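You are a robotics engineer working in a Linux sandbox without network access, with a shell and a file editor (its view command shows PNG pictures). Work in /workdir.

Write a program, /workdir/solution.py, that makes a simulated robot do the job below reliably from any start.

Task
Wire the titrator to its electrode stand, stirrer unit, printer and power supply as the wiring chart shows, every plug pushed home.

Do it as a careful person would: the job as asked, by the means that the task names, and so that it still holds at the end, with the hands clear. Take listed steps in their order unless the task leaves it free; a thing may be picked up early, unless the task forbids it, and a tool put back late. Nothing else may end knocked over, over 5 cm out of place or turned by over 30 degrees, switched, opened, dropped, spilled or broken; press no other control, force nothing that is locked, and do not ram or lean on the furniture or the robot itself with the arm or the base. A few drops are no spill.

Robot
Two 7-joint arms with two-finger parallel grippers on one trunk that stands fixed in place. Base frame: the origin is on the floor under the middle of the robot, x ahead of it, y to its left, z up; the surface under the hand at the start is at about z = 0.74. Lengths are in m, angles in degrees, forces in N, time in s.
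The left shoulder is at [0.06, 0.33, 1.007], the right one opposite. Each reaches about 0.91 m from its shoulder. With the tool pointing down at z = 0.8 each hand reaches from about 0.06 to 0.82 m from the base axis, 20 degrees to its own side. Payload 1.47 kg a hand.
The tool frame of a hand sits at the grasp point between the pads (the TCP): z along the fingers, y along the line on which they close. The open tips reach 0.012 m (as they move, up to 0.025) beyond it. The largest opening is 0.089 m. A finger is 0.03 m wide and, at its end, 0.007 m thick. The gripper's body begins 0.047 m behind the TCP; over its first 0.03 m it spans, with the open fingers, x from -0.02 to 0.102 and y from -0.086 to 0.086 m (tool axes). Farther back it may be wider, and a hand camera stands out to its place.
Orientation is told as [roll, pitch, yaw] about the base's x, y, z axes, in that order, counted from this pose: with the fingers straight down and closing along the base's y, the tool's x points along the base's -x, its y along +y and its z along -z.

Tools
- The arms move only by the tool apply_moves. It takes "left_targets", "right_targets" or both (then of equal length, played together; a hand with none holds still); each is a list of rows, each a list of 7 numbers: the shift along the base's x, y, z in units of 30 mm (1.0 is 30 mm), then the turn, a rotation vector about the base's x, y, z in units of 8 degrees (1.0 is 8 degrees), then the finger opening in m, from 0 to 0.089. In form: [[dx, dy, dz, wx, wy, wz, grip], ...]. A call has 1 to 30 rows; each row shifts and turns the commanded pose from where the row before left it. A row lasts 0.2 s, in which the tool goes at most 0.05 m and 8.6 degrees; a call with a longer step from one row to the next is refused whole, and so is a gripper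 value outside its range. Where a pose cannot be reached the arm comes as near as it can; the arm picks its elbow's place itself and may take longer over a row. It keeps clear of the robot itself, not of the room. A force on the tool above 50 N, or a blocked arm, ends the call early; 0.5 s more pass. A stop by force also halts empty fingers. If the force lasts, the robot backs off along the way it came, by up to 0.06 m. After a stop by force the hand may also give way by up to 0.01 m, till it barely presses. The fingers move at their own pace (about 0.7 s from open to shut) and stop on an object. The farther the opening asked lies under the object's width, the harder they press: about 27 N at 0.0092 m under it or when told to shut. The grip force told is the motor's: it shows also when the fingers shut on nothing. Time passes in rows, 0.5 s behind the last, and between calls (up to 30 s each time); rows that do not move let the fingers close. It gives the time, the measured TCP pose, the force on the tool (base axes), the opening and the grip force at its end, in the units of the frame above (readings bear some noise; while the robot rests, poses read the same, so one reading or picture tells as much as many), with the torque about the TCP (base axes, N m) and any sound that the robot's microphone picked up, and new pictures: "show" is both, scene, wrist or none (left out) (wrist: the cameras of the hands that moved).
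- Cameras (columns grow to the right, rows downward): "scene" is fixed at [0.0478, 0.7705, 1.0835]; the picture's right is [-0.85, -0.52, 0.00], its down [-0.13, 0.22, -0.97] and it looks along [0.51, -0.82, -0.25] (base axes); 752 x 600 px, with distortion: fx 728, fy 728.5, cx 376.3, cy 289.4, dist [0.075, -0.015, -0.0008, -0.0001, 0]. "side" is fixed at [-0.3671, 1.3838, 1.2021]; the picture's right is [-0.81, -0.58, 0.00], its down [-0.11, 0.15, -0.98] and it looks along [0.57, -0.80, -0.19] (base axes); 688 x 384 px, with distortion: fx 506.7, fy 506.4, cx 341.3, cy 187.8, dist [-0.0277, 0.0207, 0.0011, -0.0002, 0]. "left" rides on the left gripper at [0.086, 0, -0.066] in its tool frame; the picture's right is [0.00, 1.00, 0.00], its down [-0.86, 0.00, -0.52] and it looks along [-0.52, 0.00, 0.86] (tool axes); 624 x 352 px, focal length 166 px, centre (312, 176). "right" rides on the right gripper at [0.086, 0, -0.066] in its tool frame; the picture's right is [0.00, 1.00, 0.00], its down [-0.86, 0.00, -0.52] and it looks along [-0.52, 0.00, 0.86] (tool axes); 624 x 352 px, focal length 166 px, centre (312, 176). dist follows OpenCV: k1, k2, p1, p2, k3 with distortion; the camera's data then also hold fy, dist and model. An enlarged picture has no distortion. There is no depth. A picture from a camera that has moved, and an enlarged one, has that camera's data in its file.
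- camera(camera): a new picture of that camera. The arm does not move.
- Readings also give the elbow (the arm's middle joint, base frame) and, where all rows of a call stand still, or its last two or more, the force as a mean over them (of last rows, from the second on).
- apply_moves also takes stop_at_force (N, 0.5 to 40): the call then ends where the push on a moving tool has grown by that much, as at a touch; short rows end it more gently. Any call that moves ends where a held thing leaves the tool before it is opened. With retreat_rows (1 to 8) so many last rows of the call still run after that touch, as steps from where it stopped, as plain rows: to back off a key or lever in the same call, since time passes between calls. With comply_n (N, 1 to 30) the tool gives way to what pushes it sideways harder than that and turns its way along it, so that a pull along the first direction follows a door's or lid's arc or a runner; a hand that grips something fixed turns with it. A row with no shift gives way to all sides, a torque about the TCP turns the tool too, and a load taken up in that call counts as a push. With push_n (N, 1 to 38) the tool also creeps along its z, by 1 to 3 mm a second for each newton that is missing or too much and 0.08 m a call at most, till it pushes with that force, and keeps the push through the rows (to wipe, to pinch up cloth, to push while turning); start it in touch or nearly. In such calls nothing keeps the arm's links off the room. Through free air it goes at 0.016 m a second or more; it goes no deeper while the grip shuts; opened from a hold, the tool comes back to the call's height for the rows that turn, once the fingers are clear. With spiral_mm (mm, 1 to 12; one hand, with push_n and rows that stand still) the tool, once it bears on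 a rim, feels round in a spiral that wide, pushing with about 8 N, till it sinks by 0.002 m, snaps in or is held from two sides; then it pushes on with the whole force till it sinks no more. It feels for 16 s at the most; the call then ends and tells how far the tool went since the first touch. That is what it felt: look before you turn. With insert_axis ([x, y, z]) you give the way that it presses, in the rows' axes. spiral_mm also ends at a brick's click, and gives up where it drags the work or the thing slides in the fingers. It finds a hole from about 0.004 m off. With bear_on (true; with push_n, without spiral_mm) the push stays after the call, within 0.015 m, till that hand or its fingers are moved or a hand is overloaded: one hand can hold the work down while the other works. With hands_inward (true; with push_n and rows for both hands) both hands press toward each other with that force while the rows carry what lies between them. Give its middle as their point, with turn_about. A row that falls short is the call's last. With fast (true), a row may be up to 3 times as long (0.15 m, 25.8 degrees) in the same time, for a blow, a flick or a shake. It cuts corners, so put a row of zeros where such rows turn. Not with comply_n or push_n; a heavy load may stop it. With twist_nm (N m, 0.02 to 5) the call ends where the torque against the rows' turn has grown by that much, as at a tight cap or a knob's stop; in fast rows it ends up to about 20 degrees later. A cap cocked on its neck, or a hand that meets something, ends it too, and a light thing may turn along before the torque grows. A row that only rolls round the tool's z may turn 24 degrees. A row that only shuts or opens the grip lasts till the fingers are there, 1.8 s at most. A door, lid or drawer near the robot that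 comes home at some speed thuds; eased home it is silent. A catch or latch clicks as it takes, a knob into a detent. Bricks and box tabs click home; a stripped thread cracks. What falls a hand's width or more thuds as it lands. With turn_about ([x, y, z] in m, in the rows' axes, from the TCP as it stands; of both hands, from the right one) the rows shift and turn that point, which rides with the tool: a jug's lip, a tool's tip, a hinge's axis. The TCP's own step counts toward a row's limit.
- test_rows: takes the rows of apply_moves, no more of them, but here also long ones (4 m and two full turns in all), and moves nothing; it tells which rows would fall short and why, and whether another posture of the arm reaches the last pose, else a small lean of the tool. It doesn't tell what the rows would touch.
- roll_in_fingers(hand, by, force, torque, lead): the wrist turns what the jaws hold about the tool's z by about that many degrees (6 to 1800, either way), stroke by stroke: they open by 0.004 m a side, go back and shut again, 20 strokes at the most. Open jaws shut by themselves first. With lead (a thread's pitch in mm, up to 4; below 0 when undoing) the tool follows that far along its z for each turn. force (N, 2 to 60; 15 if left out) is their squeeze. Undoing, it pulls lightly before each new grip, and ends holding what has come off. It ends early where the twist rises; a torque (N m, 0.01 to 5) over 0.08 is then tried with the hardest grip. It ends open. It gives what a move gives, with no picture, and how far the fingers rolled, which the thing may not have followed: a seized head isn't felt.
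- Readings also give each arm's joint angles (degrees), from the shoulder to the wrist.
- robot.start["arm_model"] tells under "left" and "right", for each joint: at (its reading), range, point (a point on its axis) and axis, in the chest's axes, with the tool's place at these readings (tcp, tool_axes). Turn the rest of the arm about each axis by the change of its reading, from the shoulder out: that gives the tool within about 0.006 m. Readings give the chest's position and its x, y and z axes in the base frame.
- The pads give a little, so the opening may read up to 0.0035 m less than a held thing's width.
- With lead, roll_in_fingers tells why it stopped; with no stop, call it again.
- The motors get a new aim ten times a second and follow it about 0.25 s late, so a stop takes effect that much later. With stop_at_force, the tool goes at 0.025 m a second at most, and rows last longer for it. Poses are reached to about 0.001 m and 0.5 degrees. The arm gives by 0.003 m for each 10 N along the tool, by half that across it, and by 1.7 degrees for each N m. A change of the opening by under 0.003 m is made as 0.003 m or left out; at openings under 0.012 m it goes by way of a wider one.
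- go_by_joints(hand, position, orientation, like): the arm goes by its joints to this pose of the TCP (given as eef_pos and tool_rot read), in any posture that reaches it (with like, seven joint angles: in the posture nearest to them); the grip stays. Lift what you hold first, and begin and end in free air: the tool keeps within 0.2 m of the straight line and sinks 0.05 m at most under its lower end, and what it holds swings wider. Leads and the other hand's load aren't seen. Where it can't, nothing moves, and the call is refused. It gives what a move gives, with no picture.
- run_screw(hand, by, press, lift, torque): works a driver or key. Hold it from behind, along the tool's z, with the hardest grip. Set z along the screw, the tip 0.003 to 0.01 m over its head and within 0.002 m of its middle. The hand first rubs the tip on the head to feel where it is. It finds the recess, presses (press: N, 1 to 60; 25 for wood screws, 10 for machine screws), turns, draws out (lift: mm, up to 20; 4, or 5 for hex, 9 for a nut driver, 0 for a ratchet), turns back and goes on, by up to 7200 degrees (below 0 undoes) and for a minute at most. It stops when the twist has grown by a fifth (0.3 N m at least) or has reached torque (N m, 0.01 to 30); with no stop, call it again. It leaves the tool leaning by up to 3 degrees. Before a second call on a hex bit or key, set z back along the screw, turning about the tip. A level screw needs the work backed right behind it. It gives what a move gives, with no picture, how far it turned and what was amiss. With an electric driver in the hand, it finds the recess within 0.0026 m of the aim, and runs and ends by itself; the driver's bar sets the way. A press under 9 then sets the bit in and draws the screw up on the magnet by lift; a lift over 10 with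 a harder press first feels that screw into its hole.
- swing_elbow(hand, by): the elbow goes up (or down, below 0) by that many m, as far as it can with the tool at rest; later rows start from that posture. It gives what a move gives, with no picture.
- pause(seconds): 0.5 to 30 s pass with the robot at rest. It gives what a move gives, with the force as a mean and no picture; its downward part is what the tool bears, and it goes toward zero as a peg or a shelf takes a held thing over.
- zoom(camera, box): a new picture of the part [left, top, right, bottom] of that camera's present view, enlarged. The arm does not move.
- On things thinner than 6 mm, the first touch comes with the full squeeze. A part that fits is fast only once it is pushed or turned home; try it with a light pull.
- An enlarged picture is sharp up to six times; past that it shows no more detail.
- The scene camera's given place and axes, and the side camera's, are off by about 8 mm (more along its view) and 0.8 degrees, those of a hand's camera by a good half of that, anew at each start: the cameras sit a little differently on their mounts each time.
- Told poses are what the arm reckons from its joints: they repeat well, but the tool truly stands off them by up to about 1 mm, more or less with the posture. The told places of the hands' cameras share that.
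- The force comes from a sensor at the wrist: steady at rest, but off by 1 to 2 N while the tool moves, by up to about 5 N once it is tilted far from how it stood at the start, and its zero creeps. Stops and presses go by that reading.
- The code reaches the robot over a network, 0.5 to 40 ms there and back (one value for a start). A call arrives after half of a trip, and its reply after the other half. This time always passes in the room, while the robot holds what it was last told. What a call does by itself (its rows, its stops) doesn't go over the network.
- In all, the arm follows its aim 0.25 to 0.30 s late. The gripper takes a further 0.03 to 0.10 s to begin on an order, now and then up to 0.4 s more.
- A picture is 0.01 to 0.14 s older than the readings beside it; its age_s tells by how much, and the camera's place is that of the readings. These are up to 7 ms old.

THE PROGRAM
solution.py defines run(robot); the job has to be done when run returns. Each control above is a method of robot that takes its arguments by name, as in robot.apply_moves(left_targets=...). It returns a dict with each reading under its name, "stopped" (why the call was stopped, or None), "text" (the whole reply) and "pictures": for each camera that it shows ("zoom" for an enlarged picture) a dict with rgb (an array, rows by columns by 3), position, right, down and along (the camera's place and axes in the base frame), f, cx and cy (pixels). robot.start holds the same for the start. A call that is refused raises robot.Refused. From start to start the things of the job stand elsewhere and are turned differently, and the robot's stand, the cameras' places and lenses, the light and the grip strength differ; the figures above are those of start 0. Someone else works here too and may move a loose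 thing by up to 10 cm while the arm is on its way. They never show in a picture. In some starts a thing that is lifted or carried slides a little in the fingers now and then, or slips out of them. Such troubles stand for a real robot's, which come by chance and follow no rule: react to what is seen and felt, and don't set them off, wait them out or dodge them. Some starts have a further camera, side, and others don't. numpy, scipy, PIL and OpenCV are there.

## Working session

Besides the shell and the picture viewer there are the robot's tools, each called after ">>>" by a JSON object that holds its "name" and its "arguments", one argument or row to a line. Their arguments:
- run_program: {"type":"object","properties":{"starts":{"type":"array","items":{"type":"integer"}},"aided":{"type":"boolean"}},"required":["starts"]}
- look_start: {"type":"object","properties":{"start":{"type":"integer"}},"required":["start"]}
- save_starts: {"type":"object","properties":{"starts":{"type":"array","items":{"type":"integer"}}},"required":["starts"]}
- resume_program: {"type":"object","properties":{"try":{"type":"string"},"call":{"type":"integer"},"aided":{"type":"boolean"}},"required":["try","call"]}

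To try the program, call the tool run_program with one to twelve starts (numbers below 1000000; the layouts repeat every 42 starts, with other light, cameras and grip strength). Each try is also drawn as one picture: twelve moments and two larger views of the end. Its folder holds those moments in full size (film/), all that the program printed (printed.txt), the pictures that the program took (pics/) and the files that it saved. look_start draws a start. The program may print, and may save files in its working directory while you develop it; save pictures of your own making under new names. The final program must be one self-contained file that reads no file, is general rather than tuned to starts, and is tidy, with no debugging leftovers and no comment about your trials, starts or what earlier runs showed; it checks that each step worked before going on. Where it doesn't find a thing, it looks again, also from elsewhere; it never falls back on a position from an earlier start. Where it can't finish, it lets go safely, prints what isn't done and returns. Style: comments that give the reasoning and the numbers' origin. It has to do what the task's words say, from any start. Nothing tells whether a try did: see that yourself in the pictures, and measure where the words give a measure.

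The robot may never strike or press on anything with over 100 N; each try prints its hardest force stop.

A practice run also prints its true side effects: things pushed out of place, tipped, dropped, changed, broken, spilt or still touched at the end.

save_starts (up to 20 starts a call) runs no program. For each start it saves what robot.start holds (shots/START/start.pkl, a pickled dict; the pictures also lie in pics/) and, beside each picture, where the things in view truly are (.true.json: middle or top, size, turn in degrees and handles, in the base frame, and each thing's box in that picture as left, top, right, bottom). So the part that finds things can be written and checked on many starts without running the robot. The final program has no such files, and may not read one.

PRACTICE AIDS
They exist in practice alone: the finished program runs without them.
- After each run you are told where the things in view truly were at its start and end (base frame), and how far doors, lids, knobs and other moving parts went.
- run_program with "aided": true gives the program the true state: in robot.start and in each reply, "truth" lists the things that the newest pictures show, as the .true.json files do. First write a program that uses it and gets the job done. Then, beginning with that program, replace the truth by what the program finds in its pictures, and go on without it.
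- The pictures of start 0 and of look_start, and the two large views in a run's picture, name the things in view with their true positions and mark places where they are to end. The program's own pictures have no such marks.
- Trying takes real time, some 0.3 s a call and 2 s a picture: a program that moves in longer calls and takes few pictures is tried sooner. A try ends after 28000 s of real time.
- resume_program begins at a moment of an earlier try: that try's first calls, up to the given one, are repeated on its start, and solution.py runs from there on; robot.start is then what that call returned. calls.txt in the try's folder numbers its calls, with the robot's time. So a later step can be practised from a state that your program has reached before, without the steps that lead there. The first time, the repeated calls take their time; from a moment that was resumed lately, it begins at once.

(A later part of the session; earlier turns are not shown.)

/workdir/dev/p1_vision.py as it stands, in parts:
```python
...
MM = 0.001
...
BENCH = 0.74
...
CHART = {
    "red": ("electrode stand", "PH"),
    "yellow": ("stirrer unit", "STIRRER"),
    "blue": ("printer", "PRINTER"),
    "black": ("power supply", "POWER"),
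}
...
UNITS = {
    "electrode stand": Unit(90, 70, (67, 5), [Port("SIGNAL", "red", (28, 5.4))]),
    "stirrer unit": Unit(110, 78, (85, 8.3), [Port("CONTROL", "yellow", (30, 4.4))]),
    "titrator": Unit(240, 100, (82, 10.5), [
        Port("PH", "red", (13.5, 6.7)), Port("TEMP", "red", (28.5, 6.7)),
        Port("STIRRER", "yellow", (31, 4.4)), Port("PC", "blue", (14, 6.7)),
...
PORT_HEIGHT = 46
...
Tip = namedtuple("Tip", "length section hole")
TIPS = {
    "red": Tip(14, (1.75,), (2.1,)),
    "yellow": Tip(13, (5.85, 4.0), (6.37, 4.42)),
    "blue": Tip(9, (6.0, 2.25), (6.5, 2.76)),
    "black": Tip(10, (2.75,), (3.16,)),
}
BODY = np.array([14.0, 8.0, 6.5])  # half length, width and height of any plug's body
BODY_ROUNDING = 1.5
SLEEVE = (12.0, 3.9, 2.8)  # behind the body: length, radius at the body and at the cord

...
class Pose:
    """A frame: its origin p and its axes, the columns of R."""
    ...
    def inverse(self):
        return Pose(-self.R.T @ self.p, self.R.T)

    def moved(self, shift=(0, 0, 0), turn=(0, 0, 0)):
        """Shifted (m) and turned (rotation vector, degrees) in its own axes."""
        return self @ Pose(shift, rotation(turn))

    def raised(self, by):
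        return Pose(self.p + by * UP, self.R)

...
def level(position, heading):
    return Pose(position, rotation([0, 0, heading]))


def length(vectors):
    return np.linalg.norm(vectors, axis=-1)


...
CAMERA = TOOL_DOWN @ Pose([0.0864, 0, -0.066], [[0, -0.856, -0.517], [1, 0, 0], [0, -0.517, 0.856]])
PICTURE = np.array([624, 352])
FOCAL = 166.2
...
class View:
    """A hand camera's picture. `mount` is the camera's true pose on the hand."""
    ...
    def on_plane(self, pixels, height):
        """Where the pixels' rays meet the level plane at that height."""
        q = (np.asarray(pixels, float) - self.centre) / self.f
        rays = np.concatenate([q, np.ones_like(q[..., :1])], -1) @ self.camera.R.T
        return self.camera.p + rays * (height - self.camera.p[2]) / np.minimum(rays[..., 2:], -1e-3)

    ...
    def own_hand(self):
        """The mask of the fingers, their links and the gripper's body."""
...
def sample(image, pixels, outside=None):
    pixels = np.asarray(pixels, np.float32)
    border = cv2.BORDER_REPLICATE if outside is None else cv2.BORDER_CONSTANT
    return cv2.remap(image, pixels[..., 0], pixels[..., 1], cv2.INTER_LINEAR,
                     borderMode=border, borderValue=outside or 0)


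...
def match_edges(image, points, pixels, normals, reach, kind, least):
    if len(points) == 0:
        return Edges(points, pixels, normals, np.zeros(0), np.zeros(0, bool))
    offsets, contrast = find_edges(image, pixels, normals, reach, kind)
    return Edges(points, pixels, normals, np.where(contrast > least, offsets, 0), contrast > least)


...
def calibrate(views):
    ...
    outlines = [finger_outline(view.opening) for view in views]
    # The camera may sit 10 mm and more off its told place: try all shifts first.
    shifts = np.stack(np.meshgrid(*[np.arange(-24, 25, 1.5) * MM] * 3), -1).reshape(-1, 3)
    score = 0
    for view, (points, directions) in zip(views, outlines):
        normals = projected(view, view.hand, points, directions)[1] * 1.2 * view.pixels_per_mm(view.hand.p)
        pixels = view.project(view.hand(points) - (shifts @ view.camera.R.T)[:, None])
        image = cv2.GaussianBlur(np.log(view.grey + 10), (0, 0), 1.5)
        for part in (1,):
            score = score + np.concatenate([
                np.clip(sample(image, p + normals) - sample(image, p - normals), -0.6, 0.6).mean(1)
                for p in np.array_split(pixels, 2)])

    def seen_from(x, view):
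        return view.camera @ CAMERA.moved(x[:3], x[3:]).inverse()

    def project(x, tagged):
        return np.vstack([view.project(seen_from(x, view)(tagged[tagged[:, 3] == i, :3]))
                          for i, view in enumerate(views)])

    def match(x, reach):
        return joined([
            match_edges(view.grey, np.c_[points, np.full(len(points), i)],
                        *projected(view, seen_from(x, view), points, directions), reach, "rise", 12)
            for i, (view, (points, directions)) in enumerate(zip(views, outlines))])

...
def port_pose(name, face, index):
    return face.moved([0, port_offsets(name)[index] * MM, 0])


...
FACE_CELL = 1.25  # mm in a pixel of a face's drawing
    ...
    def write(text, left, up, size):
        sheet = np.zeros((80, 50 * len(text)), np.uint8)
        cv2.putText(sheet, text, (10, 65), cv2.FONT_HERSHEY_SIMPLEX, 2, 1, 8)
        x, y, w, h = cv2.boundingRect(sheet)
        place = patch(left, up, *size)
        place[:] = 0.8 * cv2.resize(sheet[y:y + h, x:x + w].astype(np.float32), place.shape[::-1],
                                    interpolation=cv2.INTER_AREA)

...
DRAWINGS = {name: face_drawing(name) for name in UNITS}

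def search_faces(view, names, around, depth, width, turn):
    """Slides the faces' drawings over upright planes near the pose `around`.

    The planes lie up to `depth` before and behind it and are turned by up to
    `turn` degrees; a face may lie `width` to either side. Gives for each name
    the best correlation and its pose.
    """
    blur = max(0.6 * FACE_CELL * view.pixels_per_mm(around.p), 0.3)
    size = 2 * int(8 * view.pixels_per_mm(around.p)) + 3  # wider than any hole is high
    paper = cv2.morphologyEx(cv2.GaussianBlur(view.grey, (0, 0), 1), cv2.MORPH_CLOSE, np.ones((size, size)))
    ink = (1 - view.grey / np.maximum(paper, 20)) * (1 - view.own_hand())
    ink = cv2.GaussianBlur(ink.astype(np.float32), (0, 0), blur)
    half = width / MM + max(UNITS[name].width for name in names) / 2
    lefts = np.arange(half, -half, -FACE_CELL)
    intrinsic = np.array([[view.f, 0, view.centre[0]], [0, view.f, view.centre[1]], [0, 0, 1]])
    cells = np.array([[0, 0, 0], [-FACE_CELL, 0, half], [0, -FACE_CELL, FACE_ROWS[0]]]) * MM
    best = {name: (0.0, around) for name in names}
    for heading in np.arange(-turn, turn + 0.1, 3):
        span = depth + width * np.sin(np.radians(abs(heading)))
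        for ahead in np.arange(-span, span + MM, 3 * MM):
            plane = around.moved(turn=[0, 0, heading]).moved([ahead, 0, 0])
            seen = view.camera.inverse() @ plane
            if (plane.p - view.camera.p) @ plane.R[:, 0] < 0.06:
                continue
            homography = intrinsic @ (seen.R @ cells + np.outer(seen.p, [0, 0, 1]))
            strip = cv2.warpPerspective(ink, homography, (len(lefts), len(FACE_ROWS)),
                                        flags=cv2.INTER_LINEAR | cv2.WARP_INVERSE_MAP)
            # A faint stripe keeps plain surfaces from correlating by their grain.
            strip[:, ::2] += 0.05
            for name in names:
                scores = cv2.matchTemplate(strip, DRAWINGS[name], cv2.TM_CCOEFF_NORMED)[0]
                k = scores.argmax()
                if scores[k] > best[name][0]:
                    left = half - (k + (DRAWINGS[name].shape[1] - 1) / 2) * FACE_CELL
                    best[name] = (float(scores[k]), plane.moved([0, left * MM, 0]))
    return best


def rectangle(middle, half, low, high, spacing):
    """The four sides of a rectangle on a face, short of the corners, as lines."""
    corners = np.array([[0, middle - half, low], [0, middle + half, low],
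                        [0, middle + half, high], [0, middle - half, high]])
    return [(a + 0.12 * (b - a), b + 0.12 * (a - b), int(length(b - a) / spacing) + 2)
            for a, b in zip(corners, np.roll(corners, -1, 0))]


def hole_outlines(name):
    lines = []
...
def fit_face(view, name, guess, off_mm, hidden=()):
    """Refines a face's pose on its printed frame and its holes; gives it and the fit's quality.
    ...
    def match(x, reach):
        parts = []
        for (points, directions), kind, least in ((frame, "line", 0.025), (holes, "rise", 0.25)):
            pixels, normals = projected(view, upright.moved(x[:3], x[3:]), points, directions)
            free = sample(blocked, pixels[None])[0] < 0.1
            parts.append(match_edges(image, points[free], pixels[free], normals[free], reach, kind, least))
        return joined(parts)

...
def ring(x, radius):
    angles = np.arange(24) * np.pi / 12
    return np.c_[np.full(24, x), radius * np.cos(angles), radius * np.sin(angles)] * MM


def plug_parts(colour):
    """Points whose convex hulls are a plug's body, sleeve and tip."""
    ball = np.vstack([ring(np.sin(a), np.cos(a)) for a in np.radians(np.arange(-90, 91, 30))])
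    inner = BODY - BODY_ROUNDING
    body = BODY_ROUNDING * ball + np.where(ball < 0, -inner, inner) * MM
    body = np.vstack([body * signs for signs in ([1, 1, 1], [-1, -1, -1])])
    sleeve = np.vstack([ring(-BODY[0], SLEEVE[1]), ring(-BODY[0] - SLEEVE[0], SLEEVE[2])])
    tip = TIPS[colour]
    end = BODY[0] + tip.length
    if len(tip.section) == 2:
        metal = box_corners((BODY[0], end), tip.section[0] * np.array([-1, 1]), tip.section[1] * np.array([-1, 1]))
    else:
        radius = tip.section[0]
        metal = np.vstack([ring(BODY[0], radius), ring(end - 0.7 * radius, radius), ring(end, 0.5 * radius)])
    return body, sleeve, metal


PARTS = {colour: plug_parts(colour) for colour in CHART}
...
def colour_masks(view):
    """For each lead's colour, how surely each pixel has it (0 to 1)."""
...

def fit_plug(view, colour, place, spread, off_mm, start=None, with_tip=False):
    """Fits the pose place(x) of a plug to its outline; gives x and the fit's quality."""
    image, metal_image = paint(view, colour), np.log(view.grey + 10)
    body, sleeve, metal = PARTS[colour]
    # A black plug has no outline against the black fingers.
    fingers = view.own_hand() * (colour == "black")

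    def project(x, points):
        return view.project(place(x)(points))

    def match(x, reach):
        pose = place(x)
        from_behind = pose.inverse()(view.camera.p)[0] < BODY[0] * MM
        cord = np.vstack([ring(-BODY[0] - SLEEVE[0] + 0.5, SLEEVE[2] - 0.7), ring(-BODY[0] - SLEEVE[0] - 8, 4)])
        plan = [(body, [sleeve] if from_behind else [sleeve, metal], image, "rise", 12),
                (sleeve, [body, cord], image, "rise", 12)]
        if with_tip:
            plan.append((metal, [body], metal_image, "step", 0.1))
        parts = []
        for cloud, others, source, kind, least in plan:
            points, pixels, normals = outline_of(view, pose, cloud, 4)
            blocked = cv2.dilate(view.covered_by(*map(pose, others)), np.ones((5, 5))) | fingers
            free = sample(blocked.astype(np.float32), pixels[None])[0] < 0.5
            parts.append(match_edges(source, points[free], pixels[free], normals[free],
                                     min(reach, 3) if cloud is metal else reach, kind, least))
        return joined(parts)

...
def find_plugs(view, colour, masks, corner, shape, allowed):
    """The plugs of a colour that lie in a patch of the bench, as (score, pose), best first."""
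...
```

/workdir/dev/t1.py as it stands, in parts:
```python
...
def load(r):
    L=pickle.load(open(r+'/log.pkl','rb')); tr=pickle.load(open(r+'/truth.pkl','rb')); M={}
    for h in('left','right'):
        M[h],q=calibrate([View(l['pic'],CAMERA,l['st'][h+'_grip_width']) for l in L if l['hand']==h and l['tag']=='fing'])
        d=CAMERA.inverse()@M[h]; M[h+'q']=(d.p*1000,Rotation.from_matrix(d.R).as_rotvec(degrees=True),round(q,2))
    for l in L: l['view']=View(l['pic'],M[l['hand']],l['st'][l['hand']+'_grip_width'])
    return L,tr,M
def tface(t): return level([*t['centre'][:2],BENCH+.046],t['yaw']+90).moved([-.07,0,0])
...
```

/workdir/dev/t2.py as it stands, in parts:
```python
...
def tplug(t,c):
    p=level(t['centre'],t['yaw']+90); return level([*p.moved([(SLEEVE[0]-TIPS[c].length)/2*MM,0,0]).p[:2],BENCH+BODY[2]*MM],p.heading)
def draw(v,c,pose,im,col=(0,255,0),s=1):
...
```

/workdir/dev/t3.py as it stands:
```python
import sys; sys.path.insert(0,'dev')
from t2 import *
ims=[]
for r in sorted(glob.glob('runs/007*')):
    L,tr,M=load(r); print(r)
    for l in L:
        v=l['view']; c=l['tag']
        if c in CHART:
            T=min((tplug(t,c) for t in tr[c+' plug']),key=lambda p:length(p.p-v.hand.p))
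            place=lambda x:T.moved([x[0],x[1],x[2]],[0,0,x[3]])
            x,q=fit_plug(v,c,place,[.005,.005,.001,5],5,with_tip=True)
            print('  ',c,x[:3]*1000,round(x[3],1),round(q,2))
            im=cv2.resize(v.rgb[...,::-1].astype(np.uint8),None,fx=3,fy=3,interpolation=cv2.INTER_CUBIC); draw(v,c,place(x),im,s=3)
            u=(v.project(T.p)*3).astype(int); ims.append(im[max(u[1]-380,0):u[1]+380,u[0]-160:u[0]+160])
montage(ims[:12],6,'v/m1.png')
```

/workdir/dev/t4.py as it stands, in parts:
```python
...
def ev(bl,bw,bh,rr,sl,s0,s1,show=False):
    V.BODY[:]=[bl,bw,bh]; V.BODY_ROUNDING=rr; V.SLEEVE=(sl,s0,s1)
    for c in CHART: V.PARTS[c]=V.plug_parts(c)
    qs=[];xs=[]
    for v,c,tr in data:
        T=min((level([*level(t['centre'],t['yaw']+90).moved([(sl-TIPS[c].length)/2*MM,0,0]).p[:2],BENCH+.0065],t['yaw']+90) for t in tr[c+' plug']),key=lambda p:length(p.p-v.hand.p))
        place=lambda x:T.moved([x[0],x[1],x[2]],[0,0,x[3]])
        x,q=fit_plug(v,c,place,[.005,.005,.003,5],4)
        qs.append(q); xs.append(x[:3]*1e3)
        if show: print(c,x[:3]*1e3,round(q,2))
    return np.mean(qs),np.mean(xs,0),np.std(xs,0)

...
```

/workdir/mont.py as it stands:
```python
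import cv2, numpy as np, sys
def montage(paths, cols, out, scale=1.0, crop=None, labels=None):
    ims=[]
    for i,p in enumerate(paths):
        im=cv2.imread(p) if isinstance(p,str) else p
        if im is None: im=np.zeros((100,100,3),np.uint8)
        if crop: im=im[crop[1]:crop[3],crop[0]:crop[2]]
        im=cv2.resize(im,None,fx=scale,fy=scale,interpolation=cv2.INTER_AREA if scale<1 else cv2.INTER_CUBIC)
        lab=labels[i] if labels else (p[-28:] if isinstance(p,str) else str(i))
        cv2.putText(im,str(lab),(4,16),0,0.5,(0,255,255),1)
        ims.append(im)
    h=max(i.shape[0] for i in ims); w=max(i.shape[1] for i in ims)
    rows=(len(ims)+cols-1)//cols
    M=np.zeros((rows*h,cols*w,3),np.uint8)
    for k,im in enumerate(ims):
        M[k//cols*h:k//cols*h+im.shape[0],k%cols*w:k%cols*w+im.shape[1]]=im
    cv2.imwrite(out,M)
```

```bash
cd /workdir && python3 - <<'E'
s=open('dev/p1_vision.py').read()
s=s.replace('''BODY = np.array([14.0, 8.0, 6.5])''','''BODY = np.array([15.0, 8.0, 6.5])''').replace('BODY_ROUNDING = 1.5','BODY_ROUNDING = 2.0').replace('(12.0, 3.9, 2.8)','(10.0, 4.3, 2.9)')
s=s.replace('Tip(14,','Tip(12,').replace('Tip(13,','Tip(11,').replace('Tip(9,','Tip(7,').replace('Tip(10,','Tip(8,')
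s=s.replace('''            parts.append(match_edges(source, points[free], pixels[free], normals[free],
                                     min(reach, 3) if cloud is metal else reach, kind, least))
''','''            edges = match_edges(source, points[free], pixels[free], normals[free],
                                min(reach, 3) if cloud is metal else reach, kind, least)
            parts.append(edges if cloud is metal else edges._replace(offsets=edges.offsets + sheen * scale))
''')
s=s.replace('''    fingers = view.own_hand() * (colour == "black")
''','''    fingers = view.own_hand() * (colour == "black")
    # The rounded edges mirror the bench, so the colour ends this many mm inside the outline.
    sheen = 0.3 if colour == "black" else 0.12
''')
s=s.replace('''        metal = np.vstack([ring(BODY[0], radius), ring(end - 0.7 * radius, radius), ring(end, 0.5 * radius)])''','''        metal = np.vstack([ring(BODY[0], radius), ring(end, radius)])''')
open('dev/p1_vision.py','w').write(s)
s=open('dev/t2.py').read()
s=s.replace('(SLEEVE[0]-TIPS[c].length)','(12-TIPS[c].length)')
open('dev/t2.py','w').write(s)
s=open('dev/t3.py').read()
s=s.replace('with_tip=True','with_tip=False').replace('[.005,.005,.001,5]','[.005,.005,.003,5]').replace('ims[:12]','ims[8:20]')
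open('dev/t3.py','w').write(s)
E
python3 dev/t3.py
```

```text
runs/007_start0
   yellow [ 0.27 -0.11 -2.1 ] 0.3 0.92
   red [ 0.33  0.18 -0.78] -0.3 0.91
   blue [ 1.37  2.6  -0.32] 0.4 0.98
   black [ 3.31  0.52 -1.22] -0.7 0.99
runs/007_start10
   yellow [-0.88  0.05 -0.19] 0.6 0.91
   red [ 0.43 -0.78 -0.49] -0.1 0.93
   blue [ 2.69 -0.39 -1.05] 0.2 0.99
   black [ 3.19  0.04 -1.1 ] 0.2 0.99
runs/007_start14
   yellow [ 1.59 -0.28 -0.35] -0.4 0.97
   red [ 2.31  0.14 -0.45] 0.0 1.0
   blue [ 1.25  0.1  -1.72] -0.3 0.97
   black [ 2.23  0.54 -1.56] -0.1 0.98
runs/007_start22
   yellow [ 1.4  -0.13 -0.03] 0.4 0.92
   red [1.3  0.61 0.2 ] -0.5 0.91
   blue [ 1.45 -0.66 -1.37] 0.2 1.0
   black [ 1.76 -0.09 -1.36] -0.0 1.0
runs/007_start43
   yellow [ 0.82  1.26 -0.77] 0.8 0.93
   red [ 1.75  0.89 -0.14] -0.2 1.0
   blue [ 2.7   0.46 -0.91] 0.2 1.0
   black [ 1.97  0.29 -1.24] 0.6 1.0
runs/007_start9
   yellow [-0.2  -1.62 -0.03] -0.2 0.91
   red [-1.17 -2.12  0.52] 0.3 0.9
   blue [ 0.26  0.41 -0.88] -0.0 0.92
   black [ 2.03  0.05 -1.94] 0.5 0.98
```

View /workdir/v/m1.png

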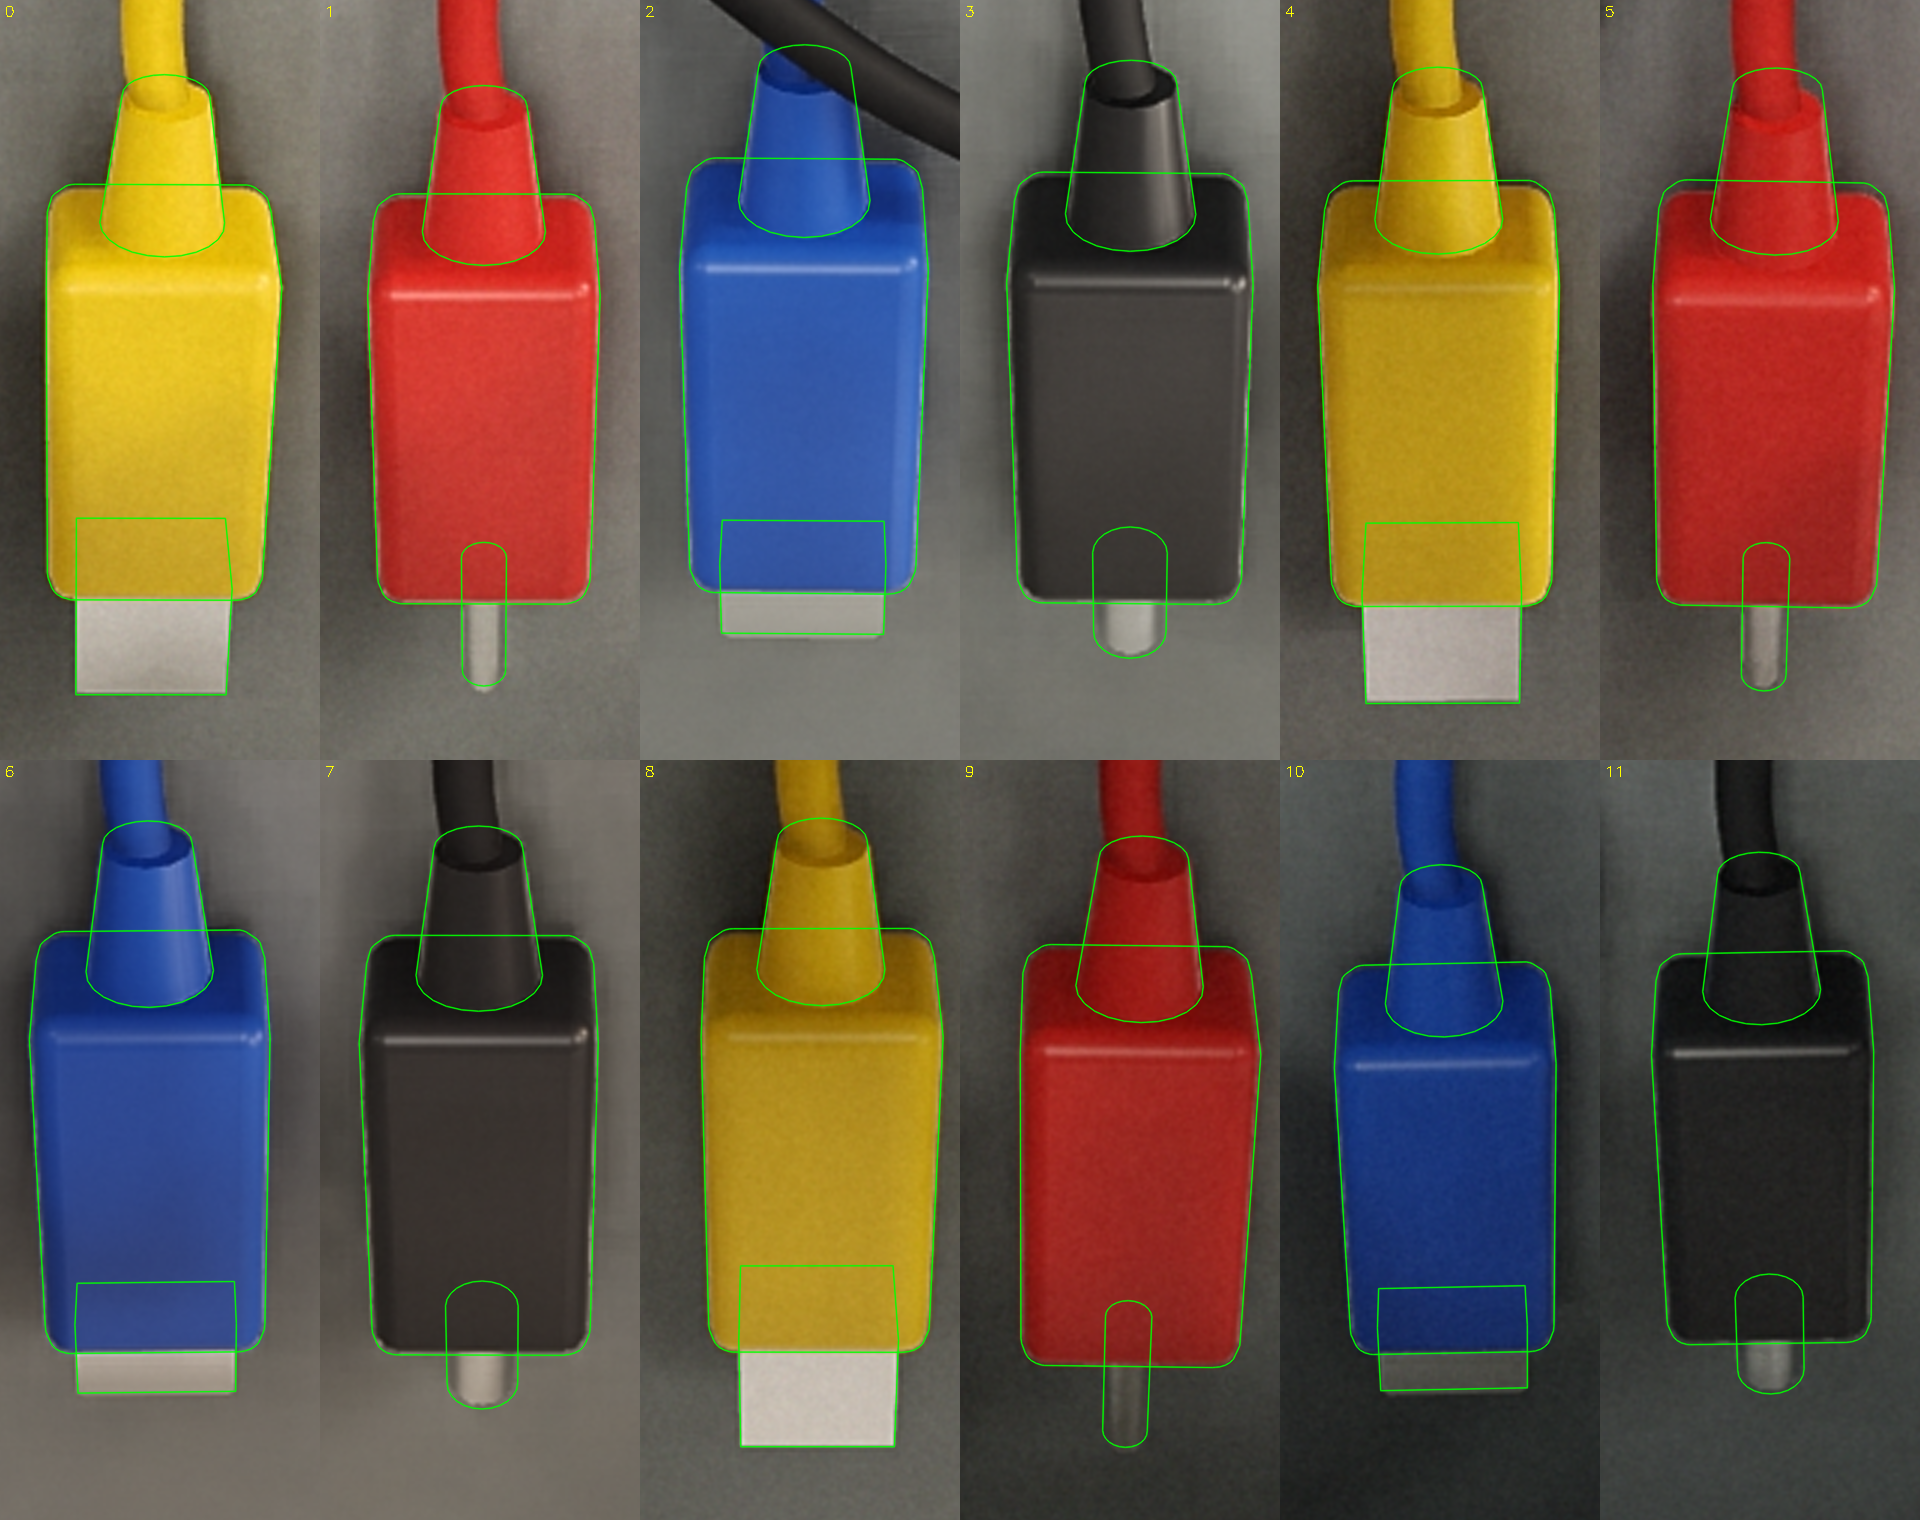

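```bash
cd /workdir && python3 - <<'E'
s=open('dev/p1_vision.py').read()
s=s.replace('''        for part in (1,):
            score = score + np.concatenate([
                np.clip(sample(image, p + normals) - sample(image, p - normals), -0.6, 0.6).mean(1)
                for p in np.array_split(pixels, 2)])
''','''        score = score + np.concatenate([  # in two halves: cv2.remap takes 32767 rows at most
            np.clip(sample(image, half + normals) - sample(image, half - normals), -0.6, 0.6).mean(1)
            for half in np.array_split(pixels, 2)])
''')
s=s.replace('''def search_faces(view, names, around, depth, width, turn):''','''Sighting = namedtuple("Sighting", "score name pose view")


def search_faces(view, names, around, depth, width, turn):''')
s=s.replace('''    `turn` degrees; a face may lie `width` to either side. Gives for each name
    the best correlation and its pose.
''','''    `turn` degrees; a face may lie `width` to either side. Gives every fair match.
''')
s=s.replace('''    best = {name: (0.0, around) for name in names}
''','''    sightings = []
''')
s=s.replace('''                scores = cv2.matchTemplate(strip, DRAWINGS[name], cv2.TM_CCOEFF_NORMED)[0]
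                k = scores.argmax()
                if scores[k] > best[name][0]:
                    left = half - (k + (DRAWINGS[name].shape[1] - 1) / 2) * FACE_CELL
                    best[name] = (float(scores[k]), plane.moved([0, left * MM, 0]))
    return best
''','''                scores = cv2.matchTemplate(strip, DRAWINGS[name], cv2.TM_CCOEFF_NORMED)
                for k in np.flatnonzero((scores > 0.5) & (scores == cv2.dilate(scores, np.ones((1, 21))))):
                    left = half - (k + (DRAWINGS[name].shape[1] - 1) / 2) * FACE_CELL
                    sightings.append(Sighting(scores[0, k], name, plane.moved([0, left * MM, 0]), view))
    return sightings


def name_faces(sightings):
    """The small units look alike: the best match gets its name and its place, then the next best."""
    named = {}
    for new in sorted(sightings, key=lambda sighting: -sighting.score):
        room = [abs(new.pose.p[1] - old.pose.p[1]) / MM - 0.35 * (UNITS[new.name].width + UNITS[name].width)
                for name, old in named.items()]
        if new.name not in named and min(room, default=1) > 0:
            named[new.name] = new
    return named
''')
open('dev/p1_vision.py','w').write(s)
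E
cat > dev/t7.py <<'E'
import sys; sys.path.insert(0,'dev')
from t2 import *
for r in sorted(glob.glob('runs/007*')):
    L,tr,M=load(r); S=[]; t0=time.time()
    for l in L:
        v=l['view']
        if l['tag']=='A2':
            c=v.on_plane([312,176],0.786); c[0]=0.57
            S+=search_faces(v,list(UNITS),level(c,0),0.16,0.25,21)
    out=[]
    for n,s in name_faces(S).items():
        e=tface(tr[n]).inverse()@s.pose; p,q=fit_face(s.view,n,s.pose,4); e2=tface(tr[n]).inverse()@p
        out.append('%s %.2f (%.0f %.0f %.0f) q%.2f (%.0f %.0f %.0f)'%(n[:3],s.score,e.p[0]*1e3,e.p[1]*1e3,e.heading,q,e2.p[0]*1e3,e2.p[1]*1e3,e2.heading))
    print(r[8:],' | '.join(out),'%.0fs'%(time.time()-t0))
L=pickle.load(open('runs/007_start9/log.pkl','rb'))
for i in (3,6,8,9,15,18,20,21):
    st=L[i]['st']; h=L[i]['hand']; print(st[h+'_eef_pos'],st[h+'_tool_rot'],st[h+'_joint angles'],[l for l in st['text'].split('\n') if 'allow' in l and l.startswith(h)])
print(st['text'])
print(pickle.load(open('shots/0/start.pkl','rb'))['arm_model']['left'])
E
python3 dev/t7.py
```

```text
_start0 tit 0.89 (0 -3 1) q0.78 (-9 -7 1) | sti 0.85 (-0 1 1) q0.71 (-6 1 -1) | pri 0.83 (-1 1 3) q0.79 (-6 0 0) | pow 0.81 (-0 2 -1) q0.92 (-6 4 -0) | ele 0.72 (-3 -1 0) q0.62 (-5 -2 -0) 27s
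_start10 tit 0.87 (2 1 0) q0.75 (-5 4 -0) | sti 0.85 (1 -2 1) q0.58 (-2 -2 1) | pow 0.80 (3 1 0) q1.00 (-1 2 -1) | pri 0.77 (4 1 -1) q0.97 (-1 -0 -1) | ele 0.69 (0 -3 -1) q0.63 (-1 -4 1) 28s
_start14 sti 0.87 (5 -1 2) q0.94 (-4 -1 1) | tit 0.86 (3 -1 0) q0.69 (-9 -5 0) | pri 0.83 (0 2 -3) q0.82 (-4 1 -1) | pow 0.79 (2 1 -1) q0.93 (-2 3 -1) | ele 0.74 (6 0 3) q0.83 (-1 -2 2) 28s
_start22 tit 0.86 (5 -1 1) q0.98 (-3 -4 0) | pri 0.82 (4 2 1) q0.93 (-0 2 -0) | sti 0.81 (3 -0 -2) q0.90 (-1 1 0) | pow 0.80 (6 -0 0) q1.00 (2 4 -0) | ele 0.71 (2 -1 -0) q1.00 (-0 -2 0) 27s
_start43 tit 0.85 (6 -1 1) q0.91 (-4 -8 1) | sti 0.84 (6 1 1) q0.98 (-3 0 0) | pri 0.82 (6 -0 -1) q0.90 (-3 -1 -0) | pow 0.79 (4 2 -1) q1.00 (-2 2 -1) | ele 0.70 (8 3 3) q0.95 (-2 -3 1) 28s
_start9 tit 0.86 (1 -1 -1) q0.91 (-7 0 -0) | sti 0.85 (1 -2 0) q1.00 (-5 -5 0) | pri 0.84 (-2 4 0) q0.65 (-4 6 -0) | pow 0.77 (1 1 0) q0.50 (2 2 -0) | ele 0.72 (1 -3 -2) q0.89 (-5 -9 -0) 27s
[0.4799, 0.2004, 0.9309] [-0.1, 0.4, 0.3] [-74.4, -37.0, 80.2, 124.0, 39.5, 69.2, 167.0] ["left joints allow a turn about the tool's z of: [360.0, -20.0]"]
[0.4405, 0.3521, 0.795] [-0.4, 0.2, 31.2] [-96.3, -38.8, 95.0, 142.7, 56.0, 49.5, 167.5] ["left joints allow a turn about the tool's z of: [360.0, -10.0]"]
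[0.4987, 0.3046, 0.8261] [-0.4, 0.2, -0.3] [-99.7, -38.3, 99.2, 130.3, 49.2, 54.8, 147.7] ["left joints allow a turn about the tool's z of: [350.0, -30.0]"]
[0.5179, 0.3452, 0.816] [0.2, -29.9, -29.9] [-115.3, -16.2, 112.3, 142.1, 85.1, 28.6, 74.5] ["left joints allow a turn about the tool's z of: [250.0, -100.0]"]
[0.4785, -0.1995, 0.9307] [0.0, 0.1, 0.1] [61.3, -4.8, -43.3, 127.0, -3.8, 56.6, -159.8] ["right joints allow a turn about the tool's z of: [330.0, -10.0]"]
[0.4726, -0.1608, 0.7962] [-0.1, 0.0, -33.1] [63.2, 16.1, -40.4, 133.0, 17.8, 35.9, -137.6] ["right joints allow a turn about the tool's z of: [350.0, -40.0]"]
[0.4972, -0.1037, 0.826] [-0.1, -0.1, 0.1] [57.5, 18.1, -31.1, 122.1, 13.4, 42.9, -162.2] ["right joints allow a turn about the tool's z of: [360.0, -20.0]"]
[0.5187, -0.1463, 0.8151] [-0.3, -29.9, 29.9] [-4.3, 13.0, 20.9, 146.7, -17.8, -8.3, -176.5] ["right joints allow a turn about the tool's z of: [360.0, -50.0]"]
time: 43.2
left_eef_pos: [0.3598, 0.4507, 1.05]
left_tool_rot: [-0.2, -0.3, 0.1]
left_force: [-0.1, 0.0, 0.1]
left_ft_torque: [0.0, -0.01, -0.01]
left_grip_width: 0.0887
left_gripper_force: 0.1
left_joint angles: [-58.0, -35.4, 26.7, 131.1, 15.6, 81.5, 142.1]
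left_elbow: [0.01, 0.2059, 1.273]
right_eef_pos: [0.5187, -0.1463, 0.8151]
right_tool_rot: [-0.3, -29.9, 29.9]
right_force: [0.1, -0.5, 0.4]
right_ft_torque: [0.0, 0.01, 0.01]
right_grip_width: 0.0883
right_gripper_force: 0.2
right_joint angles: [-4.3, 13.0, 20.9, 146.7, -17.8, -8.3, -176.5]
right_elbow: [0.175, -0.3201, 1.2819]
right joints allow a turn about the tool's z of: [360.0, -50.0]
chest position: [-0.0, -0.0001, 1.007]
chest axes: [[1.0, -0.0001, 0.0], [0.0001, 1.0, 0.0001], [0.0, -0.0001, 1.0]]
{'at': [60.32, -24.26, -21.69, 114.85, -8.68, 88.03, -139.21], 'range': [[-175.0, 175.0], [-116.0, 118.0], [-175.0, 175.0], [-3.0, 181.0], [-175.0, 175.0], [-95.0, 178.0], [-175.0, 175.0]], 'point': [[0.06, 0.33, 0.0], [0.06, 0.33, 0.0], [0.0004, 0.4346, 0.2671], [0.0393, 0.4056, 0.2872], [0.3085, 0.1894, 0.3512], [0.3085, 0.1894, 0.3512], [0.3659, 0.1399, 0.254]], 'axis': [[0.0, 0.0, -1.0], [0.8688, 0.4951, 0.0], [0.2035, -0.357, -0.9117], [0.6405, 0.7528, -0.1518], [-0.7575, 0.6519, 0.0366], [0.6523, 0.758, -0.001], [0.0024, -0.0007, 1.0]], 'slides': [False, False, False, False, False, False, False], 'tcp': [0.3655, 0.14, 0.1042], 'tool_axes': [[-1.0, -0.0013, 0.0024], [-0.0013, 1.0, 0.0007], [-0.0024, 0.0007, -1.0]]}
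```

```bash
cd /workdir && cat > dev/p2_hand.py <<'E'


# ---------------------------------------------------------------- the hands

WIDE = 0.089
AJAR = 0.03  # passes a plug with 7 mm to spare on each side
FINGERTIP = 0.025  # how far the nearly shut fingers reach beyond the TCP


class Trouble(Exception):
    """A step did not work."""


class Hand:
    """One arm with its gripper and camera."""

    def __init__(self, robot, side):
        self.robot, self.side = robot, side
        self.outward = 1 if side == "left" else -1
        self.reply = robot.start
        self.opening = self.width
        self.mount = CAMERA

    @property
    def pose(self):
        turn = Rotation.from_euler("xyz", self.reply[self.side + "_tool_rot"], degrees=True)
        return Pose(self.reply[self.side + "_eef_pos"], turn.as_matrix())

    @property
    def width(self):
        return self.reply[self.side + "_grip_width"]

    @property
    def force(self):
        return np.array(self.reply[self.side + "_force"])

    def rows(self, targets, step):
        """Rows along straight lines through the targets, `step` m or 8 degrees at most each."""
        rows, here = [], self.pose
        for target in targets:
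            shift = target.p - here.p
            turn = Rotation.from_matrix(target.R @ here.R.T).as_rotvec(degrees=True)
            count = int(max(length(shift) / step, length(turn) / 8)) + 1
            rows += [[*map(float, shift / count / 0.03), *map(float, turn / count / 8), self.opening]] * count
            here = target
        return rows

    def play(self, rows, **options):
        """Plays the rows; tells whether they ran to their end."""
        for first in range(0, len(rows), 30):
            self.reply = self.robot.apply_moves(**{self.side + "_targets": rows[first:first + 30]}, **options)
            if self.reply["stopped"]:
                return False
        return True

    def still(self, count):
        return [[0.0] * 6 + [self.opening]] * count

    def move(self, *targets, step=0.04, **options):
        return self.play(self.rows(targets, step), **options)

    def set_opening(self, opening):
        self.opening = opening
        self.play(self.still(1))

    def look(self, point=None, zoom=1.0):
        """A picture, enlarged about the point."""
        if point is None:
            return View(self.robot.camera(camera=self.side)["pictures"][self.side], self.mount, self.width)
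        seen = (self.pose @ self.mount).inverse()(point)
        half = np.round(PICTURE / zoom / 2)
        middle = np.round(np.clip(PICTURE / 2 + FOCAL * seen[:2] / seen[2], half, PICTURE - half))
        box = [int(value) for value in (*(middle - half), *(middle + half))]
        return View(self.robot.zoom(camera=self.side, box=box)["pictures"]["zoom"], self.mount, self.width)

    def park(self):
        """Up first, then to its own side, out of the other hand's way and view."""
        here = self.pose
        self.move(Pose([*here.p[:2], max(here.p[2], 0.95)], here.R), level([0.36, 0.45 * self.outward, 1.05], 0))

    def calibrate(self):
        """Finds the camera's true pose from the fingers, open and ajar, before the bench."""
        best = 0
        for x, y in ((0.4, 0.2), (0.45, 0.1), (0.38, 0.35)):
            self.mount, views = CAMERA, []
            self.move(level([x, y * self.outward, 0.88], 0))
            for opening, zoom in ((WIDE, 2.5), (AJAR, 3)):
                self.set_opening(opening)
                views.append(self.look(self.pose([0, 0, -0.005]), zoom))
            mount, quality = calibrate(views)
            if quality > best:
                best, found = quality, mount
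            if quality > 0.75:
                break
        self.mount = found
        print(self.side, "calibrated", round(best, 2))
E
cat > dev/devlog.py <<'E'


# ---- development only: records every call
import pickle as _pk, time as _tm, traceback as _tb
np.set_printoptions(precision=2, suppress=True, linewidth=220)
class _Log:
    def __init__(s, robot):
        s._r = robot; s.start = robot.start; s.Refused = robot.Refused; s.log = [('start', {}, robot.start)]
    def __getattr__(s, name):
        def call(**kw):
            try: r = getattr(s._r, name)(**kw)
            except s._r.Refused as e:
                s.log.append((name, kw, ('refused', str(e)))); raise
            s.log.append((name, kw, r)); return r
        return call
_run = run
LOG = None
def N(): return '[%d]' % (len(LOG.log) - 1)
def run(robot):
    global LOG
    LOG = _Log(robot); t0 = _tm.time()
    try: _run(LOG)
    except Exception: print(_tb.format_exc())
    finally:
        print('calls', len(LOG.log), 'real %.0f' % (_tm.time() - t0))
        _pk.dump(LOG.log, open('calls.pkl', 'wb'))
E
cat > dev/e4.py <<'E'


def near_faces(hand, sightings):
    hand.set_opening(WIDE)
    hand.move(level([0.38, 0.17 * hand.outward, 0.92], 0).moved(turn=[0, -35, 0]))
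    for y in (0.17, 0.55):
        point = np.array([0.6, y * hand.outward, BENCH + PORT_HEIGHT * MM])
        view = hand.look(point, 2)
        sightings += search_faces(view, list(UNITS), level([0.57, point[1] * 0.75, point[2]], 0), 0.16, 0.25, 21)


def in_hand(hand, view, colour, hold):
    place = lambda x: view.hand @ hold.moved(x[:3], x[3:])
    x, q = fit_plug(view, colour, place, [5 * MM, 0.7 * MM, 3 * MM, 1, 6, 1], 3, with_tip=True)
    return hold.moved(x[:3], x[3:]), q


def fmt(p): return '%s %s' % (p.p * 1e3, Rotation.from_matrix(p.R).as_rotvec(degrees=True))


def run(robot):
    hands = [Hand(robot, 'left'), Hand(robot, 'right')]
    sightings = []
    hands[1].park()
    for hand in hands:
        hand.calibrate(); near_faces(hand, sightings); hand.park()
    faces = {n: s.pose for n, s in name_faces(sightings).items()}
    print({n: fmt(p) for n, p in faces.items()})
    for hand, colours in zip(hands, (('yellow', 'red'), ('blue', 'black'))):
        for colour in colours:
            unit, port = CHART[colour]
            for name, index in ((unit, 0), ('titrator', [p.name for p in UNITS['titrator'].ports].index(port))):
                hand.opening = AJAR
                face = faces[name]
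                hand.move(level([faces['titrator'].p[0] - 0.12, faces['titrator'].p[1] + 0.17 * hand.outward, 0.93], 0))
                view = hand.look(); masks = colour_masks(view)
                def allowed(p): return all(not (f.inverse()(p)[0] > -0.01 and abs(f.inverse()(p)[1]) < UNITS[n].width * MM / 2 + 0.02) for n, f in faces.items())
                found = [f for f in find_plugs(view, colour, masks, np.array([0.2, view.hand.p[1] - 0.35]), (500, 700), allowed) if f[0] > 0.5]
                print(N(), colour, name, [(round(s, 2), fmt(p)) for s, p in found])
                plug = min(found, key=lambda f: length(f[1].p - port_pose(name, face, index).p))[1]
                GR = np.array([-0.007, 0, 0.0205])
                hand.move(plug.moved(GR).raised(0.03))
                view = hand.look(plug.p, 3.5)
                x, q = fit_plug(view, colour, lambda x: plug.moved(x[:3], [0, 0, x[3]]), [5 * MM, 5 * MM, 0.5 * MM, 5], 6)
                plug = level(plug.moved([x[0], x[1], 0]).p, plug.heading + x[3]); print(N(), ' hover', x[:3] * 1e3, x[3], q)
                hand.move(plug.moved(GR), step=0.005, stop_at_force=6); print(N(), ' down', fmt(plug.moved(GR).inverse() @ hand.pose), hand.reply['stopped'])
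                hand.set_opening(0)
                hold = Pose((hand.pose.inverse() @ plug).p * [1, 0, 1])
                h1, q = in_hand(hand, hand.look(hand.pose(hold.p + [0.01, 0, 0]), 4), colour, hold); print(N(), ' held', hand.width, fmt(hold), '|', fmt(h1), round(q, 2))
                P = port_pose(name, face, index)
                hand.move(hand.pose.raised(0.11), P.moved([-0.1, 0, 0.09], [0, -25, 0]), step=0.025)
                view = hand.look(face.p, 3 if name != 'titrator' else 2)
                s = name_faces(search_faces(view, [name], face, 0.05, 0.04, 21))[name]
                face, q = fit_face(view, name, s.pose, 3); print(N(), ' face', round(s.score, 2), fmt(s.pose), fmt(face), round(q, 2))
                P = port_pose(name, face, index); L = (BODY[0] + TIPS[colour].length) * MM
                hold = h1
                def aim(gap): return level(P.p, P.heading).moved([-gap - L, 0, 0]) @ hold.inverse()
                hand.move(aim(0.025).raised(0.03), aim(0.025), aim(0.012), step=0.02)
                for gap in (0.008, 0.008):
                    view = hand.look(P([-0.012, 0, 0]), 3.3)
                    hold, q1 = in_hand(hand, view, colour, hold)
                    face, q2 = fit_face(view, name, face, 4, [(view.hand @ hold)(c) for c in PARTS[colour]])
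                    P = port_pose(name, face, index)
                    print(N(), ' standoff hold', fmt(hold), round(q1, 2), 'face', fmt(face), round(q2, 2), 'tip', fmt(P.inverse() @ view.hand @ hold.moved([L, 0, 0])))
                    hand.move(aim(gap)); a = fmt(aim(gap).inverse() @ hand.pose)
                    hand.play(hand.still(3)); print('   landed', a, 'then', fmt(aim(gap).inverse() @ hand.pose))
                f0 = hand.force; p0 = aim(0); ax = P.R[:, 0] * [1, 1, 0]
                def state(): return '%s F %s %s %s' % (fmt(p0.inverse() @ hand.pose), (hand.force - f0) @ p0.R, [l for l in hand.reply['text'].split('\n') if 'heard' in l], (hand.reply['stopped'] or '')[:20])
                for k in range(30):
                    n = 8 if k == 0 else 2 if k < 10 else 5
                    hand.play([[*map(float, ax * MM / 0.03), 0, 0, 0, 0]] * n + hand.still(2), stop_at_force=25); print('   ', N(), state())
                    if hand.reply['stopped'] or (hand.force - f0) @ ax < -25: break
                def measure():
                    view = hand.look(hand.pose(hold.p + [0.015, 0, 0]), 3.3)
                    h, q1 = in_hand(hand, view, colour, hold)
                    tip = view.hand @ h.moved([BODY[0] * MM, 0, 0])
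                    g = face.moved([(P.inverse() @ tip).p[0], 0, 0])
                    f, q2 = max((fit_face(view, name, g.moved([d, 0, 0]), 3, [(view.hand @ h)(c) for c in PARTS[colour]]) for d in (0, 0.005, 0.01)), key=lambda t: t[1])
                    print(N(), ' after hold', fmt(h), round(q1, 2), 'face moved', fmt(face.inverse() @ f), round(q2, 2), 'shoulder', fmt(port_pose(name, f, index).inverse() @ tip))
                    return f
                measure()
                for k in range(5):
                    hand.play([[*map(float, -ax * MM / 0.03), 0, 0, 0, 0]] * 2 + hand.still(2)); print('   pull', N(), state())
                faces[name] = measure()
                hand.set_opening(0.024); hand.move(hand.pose.raised(0.1))
        hand.park()
E
cat dev/p1_vision.py dev/p2_hand.py dev/e4.py dev/devlog.py > solution.py && python3 -c "import solution"
```

```text
(no output)
```

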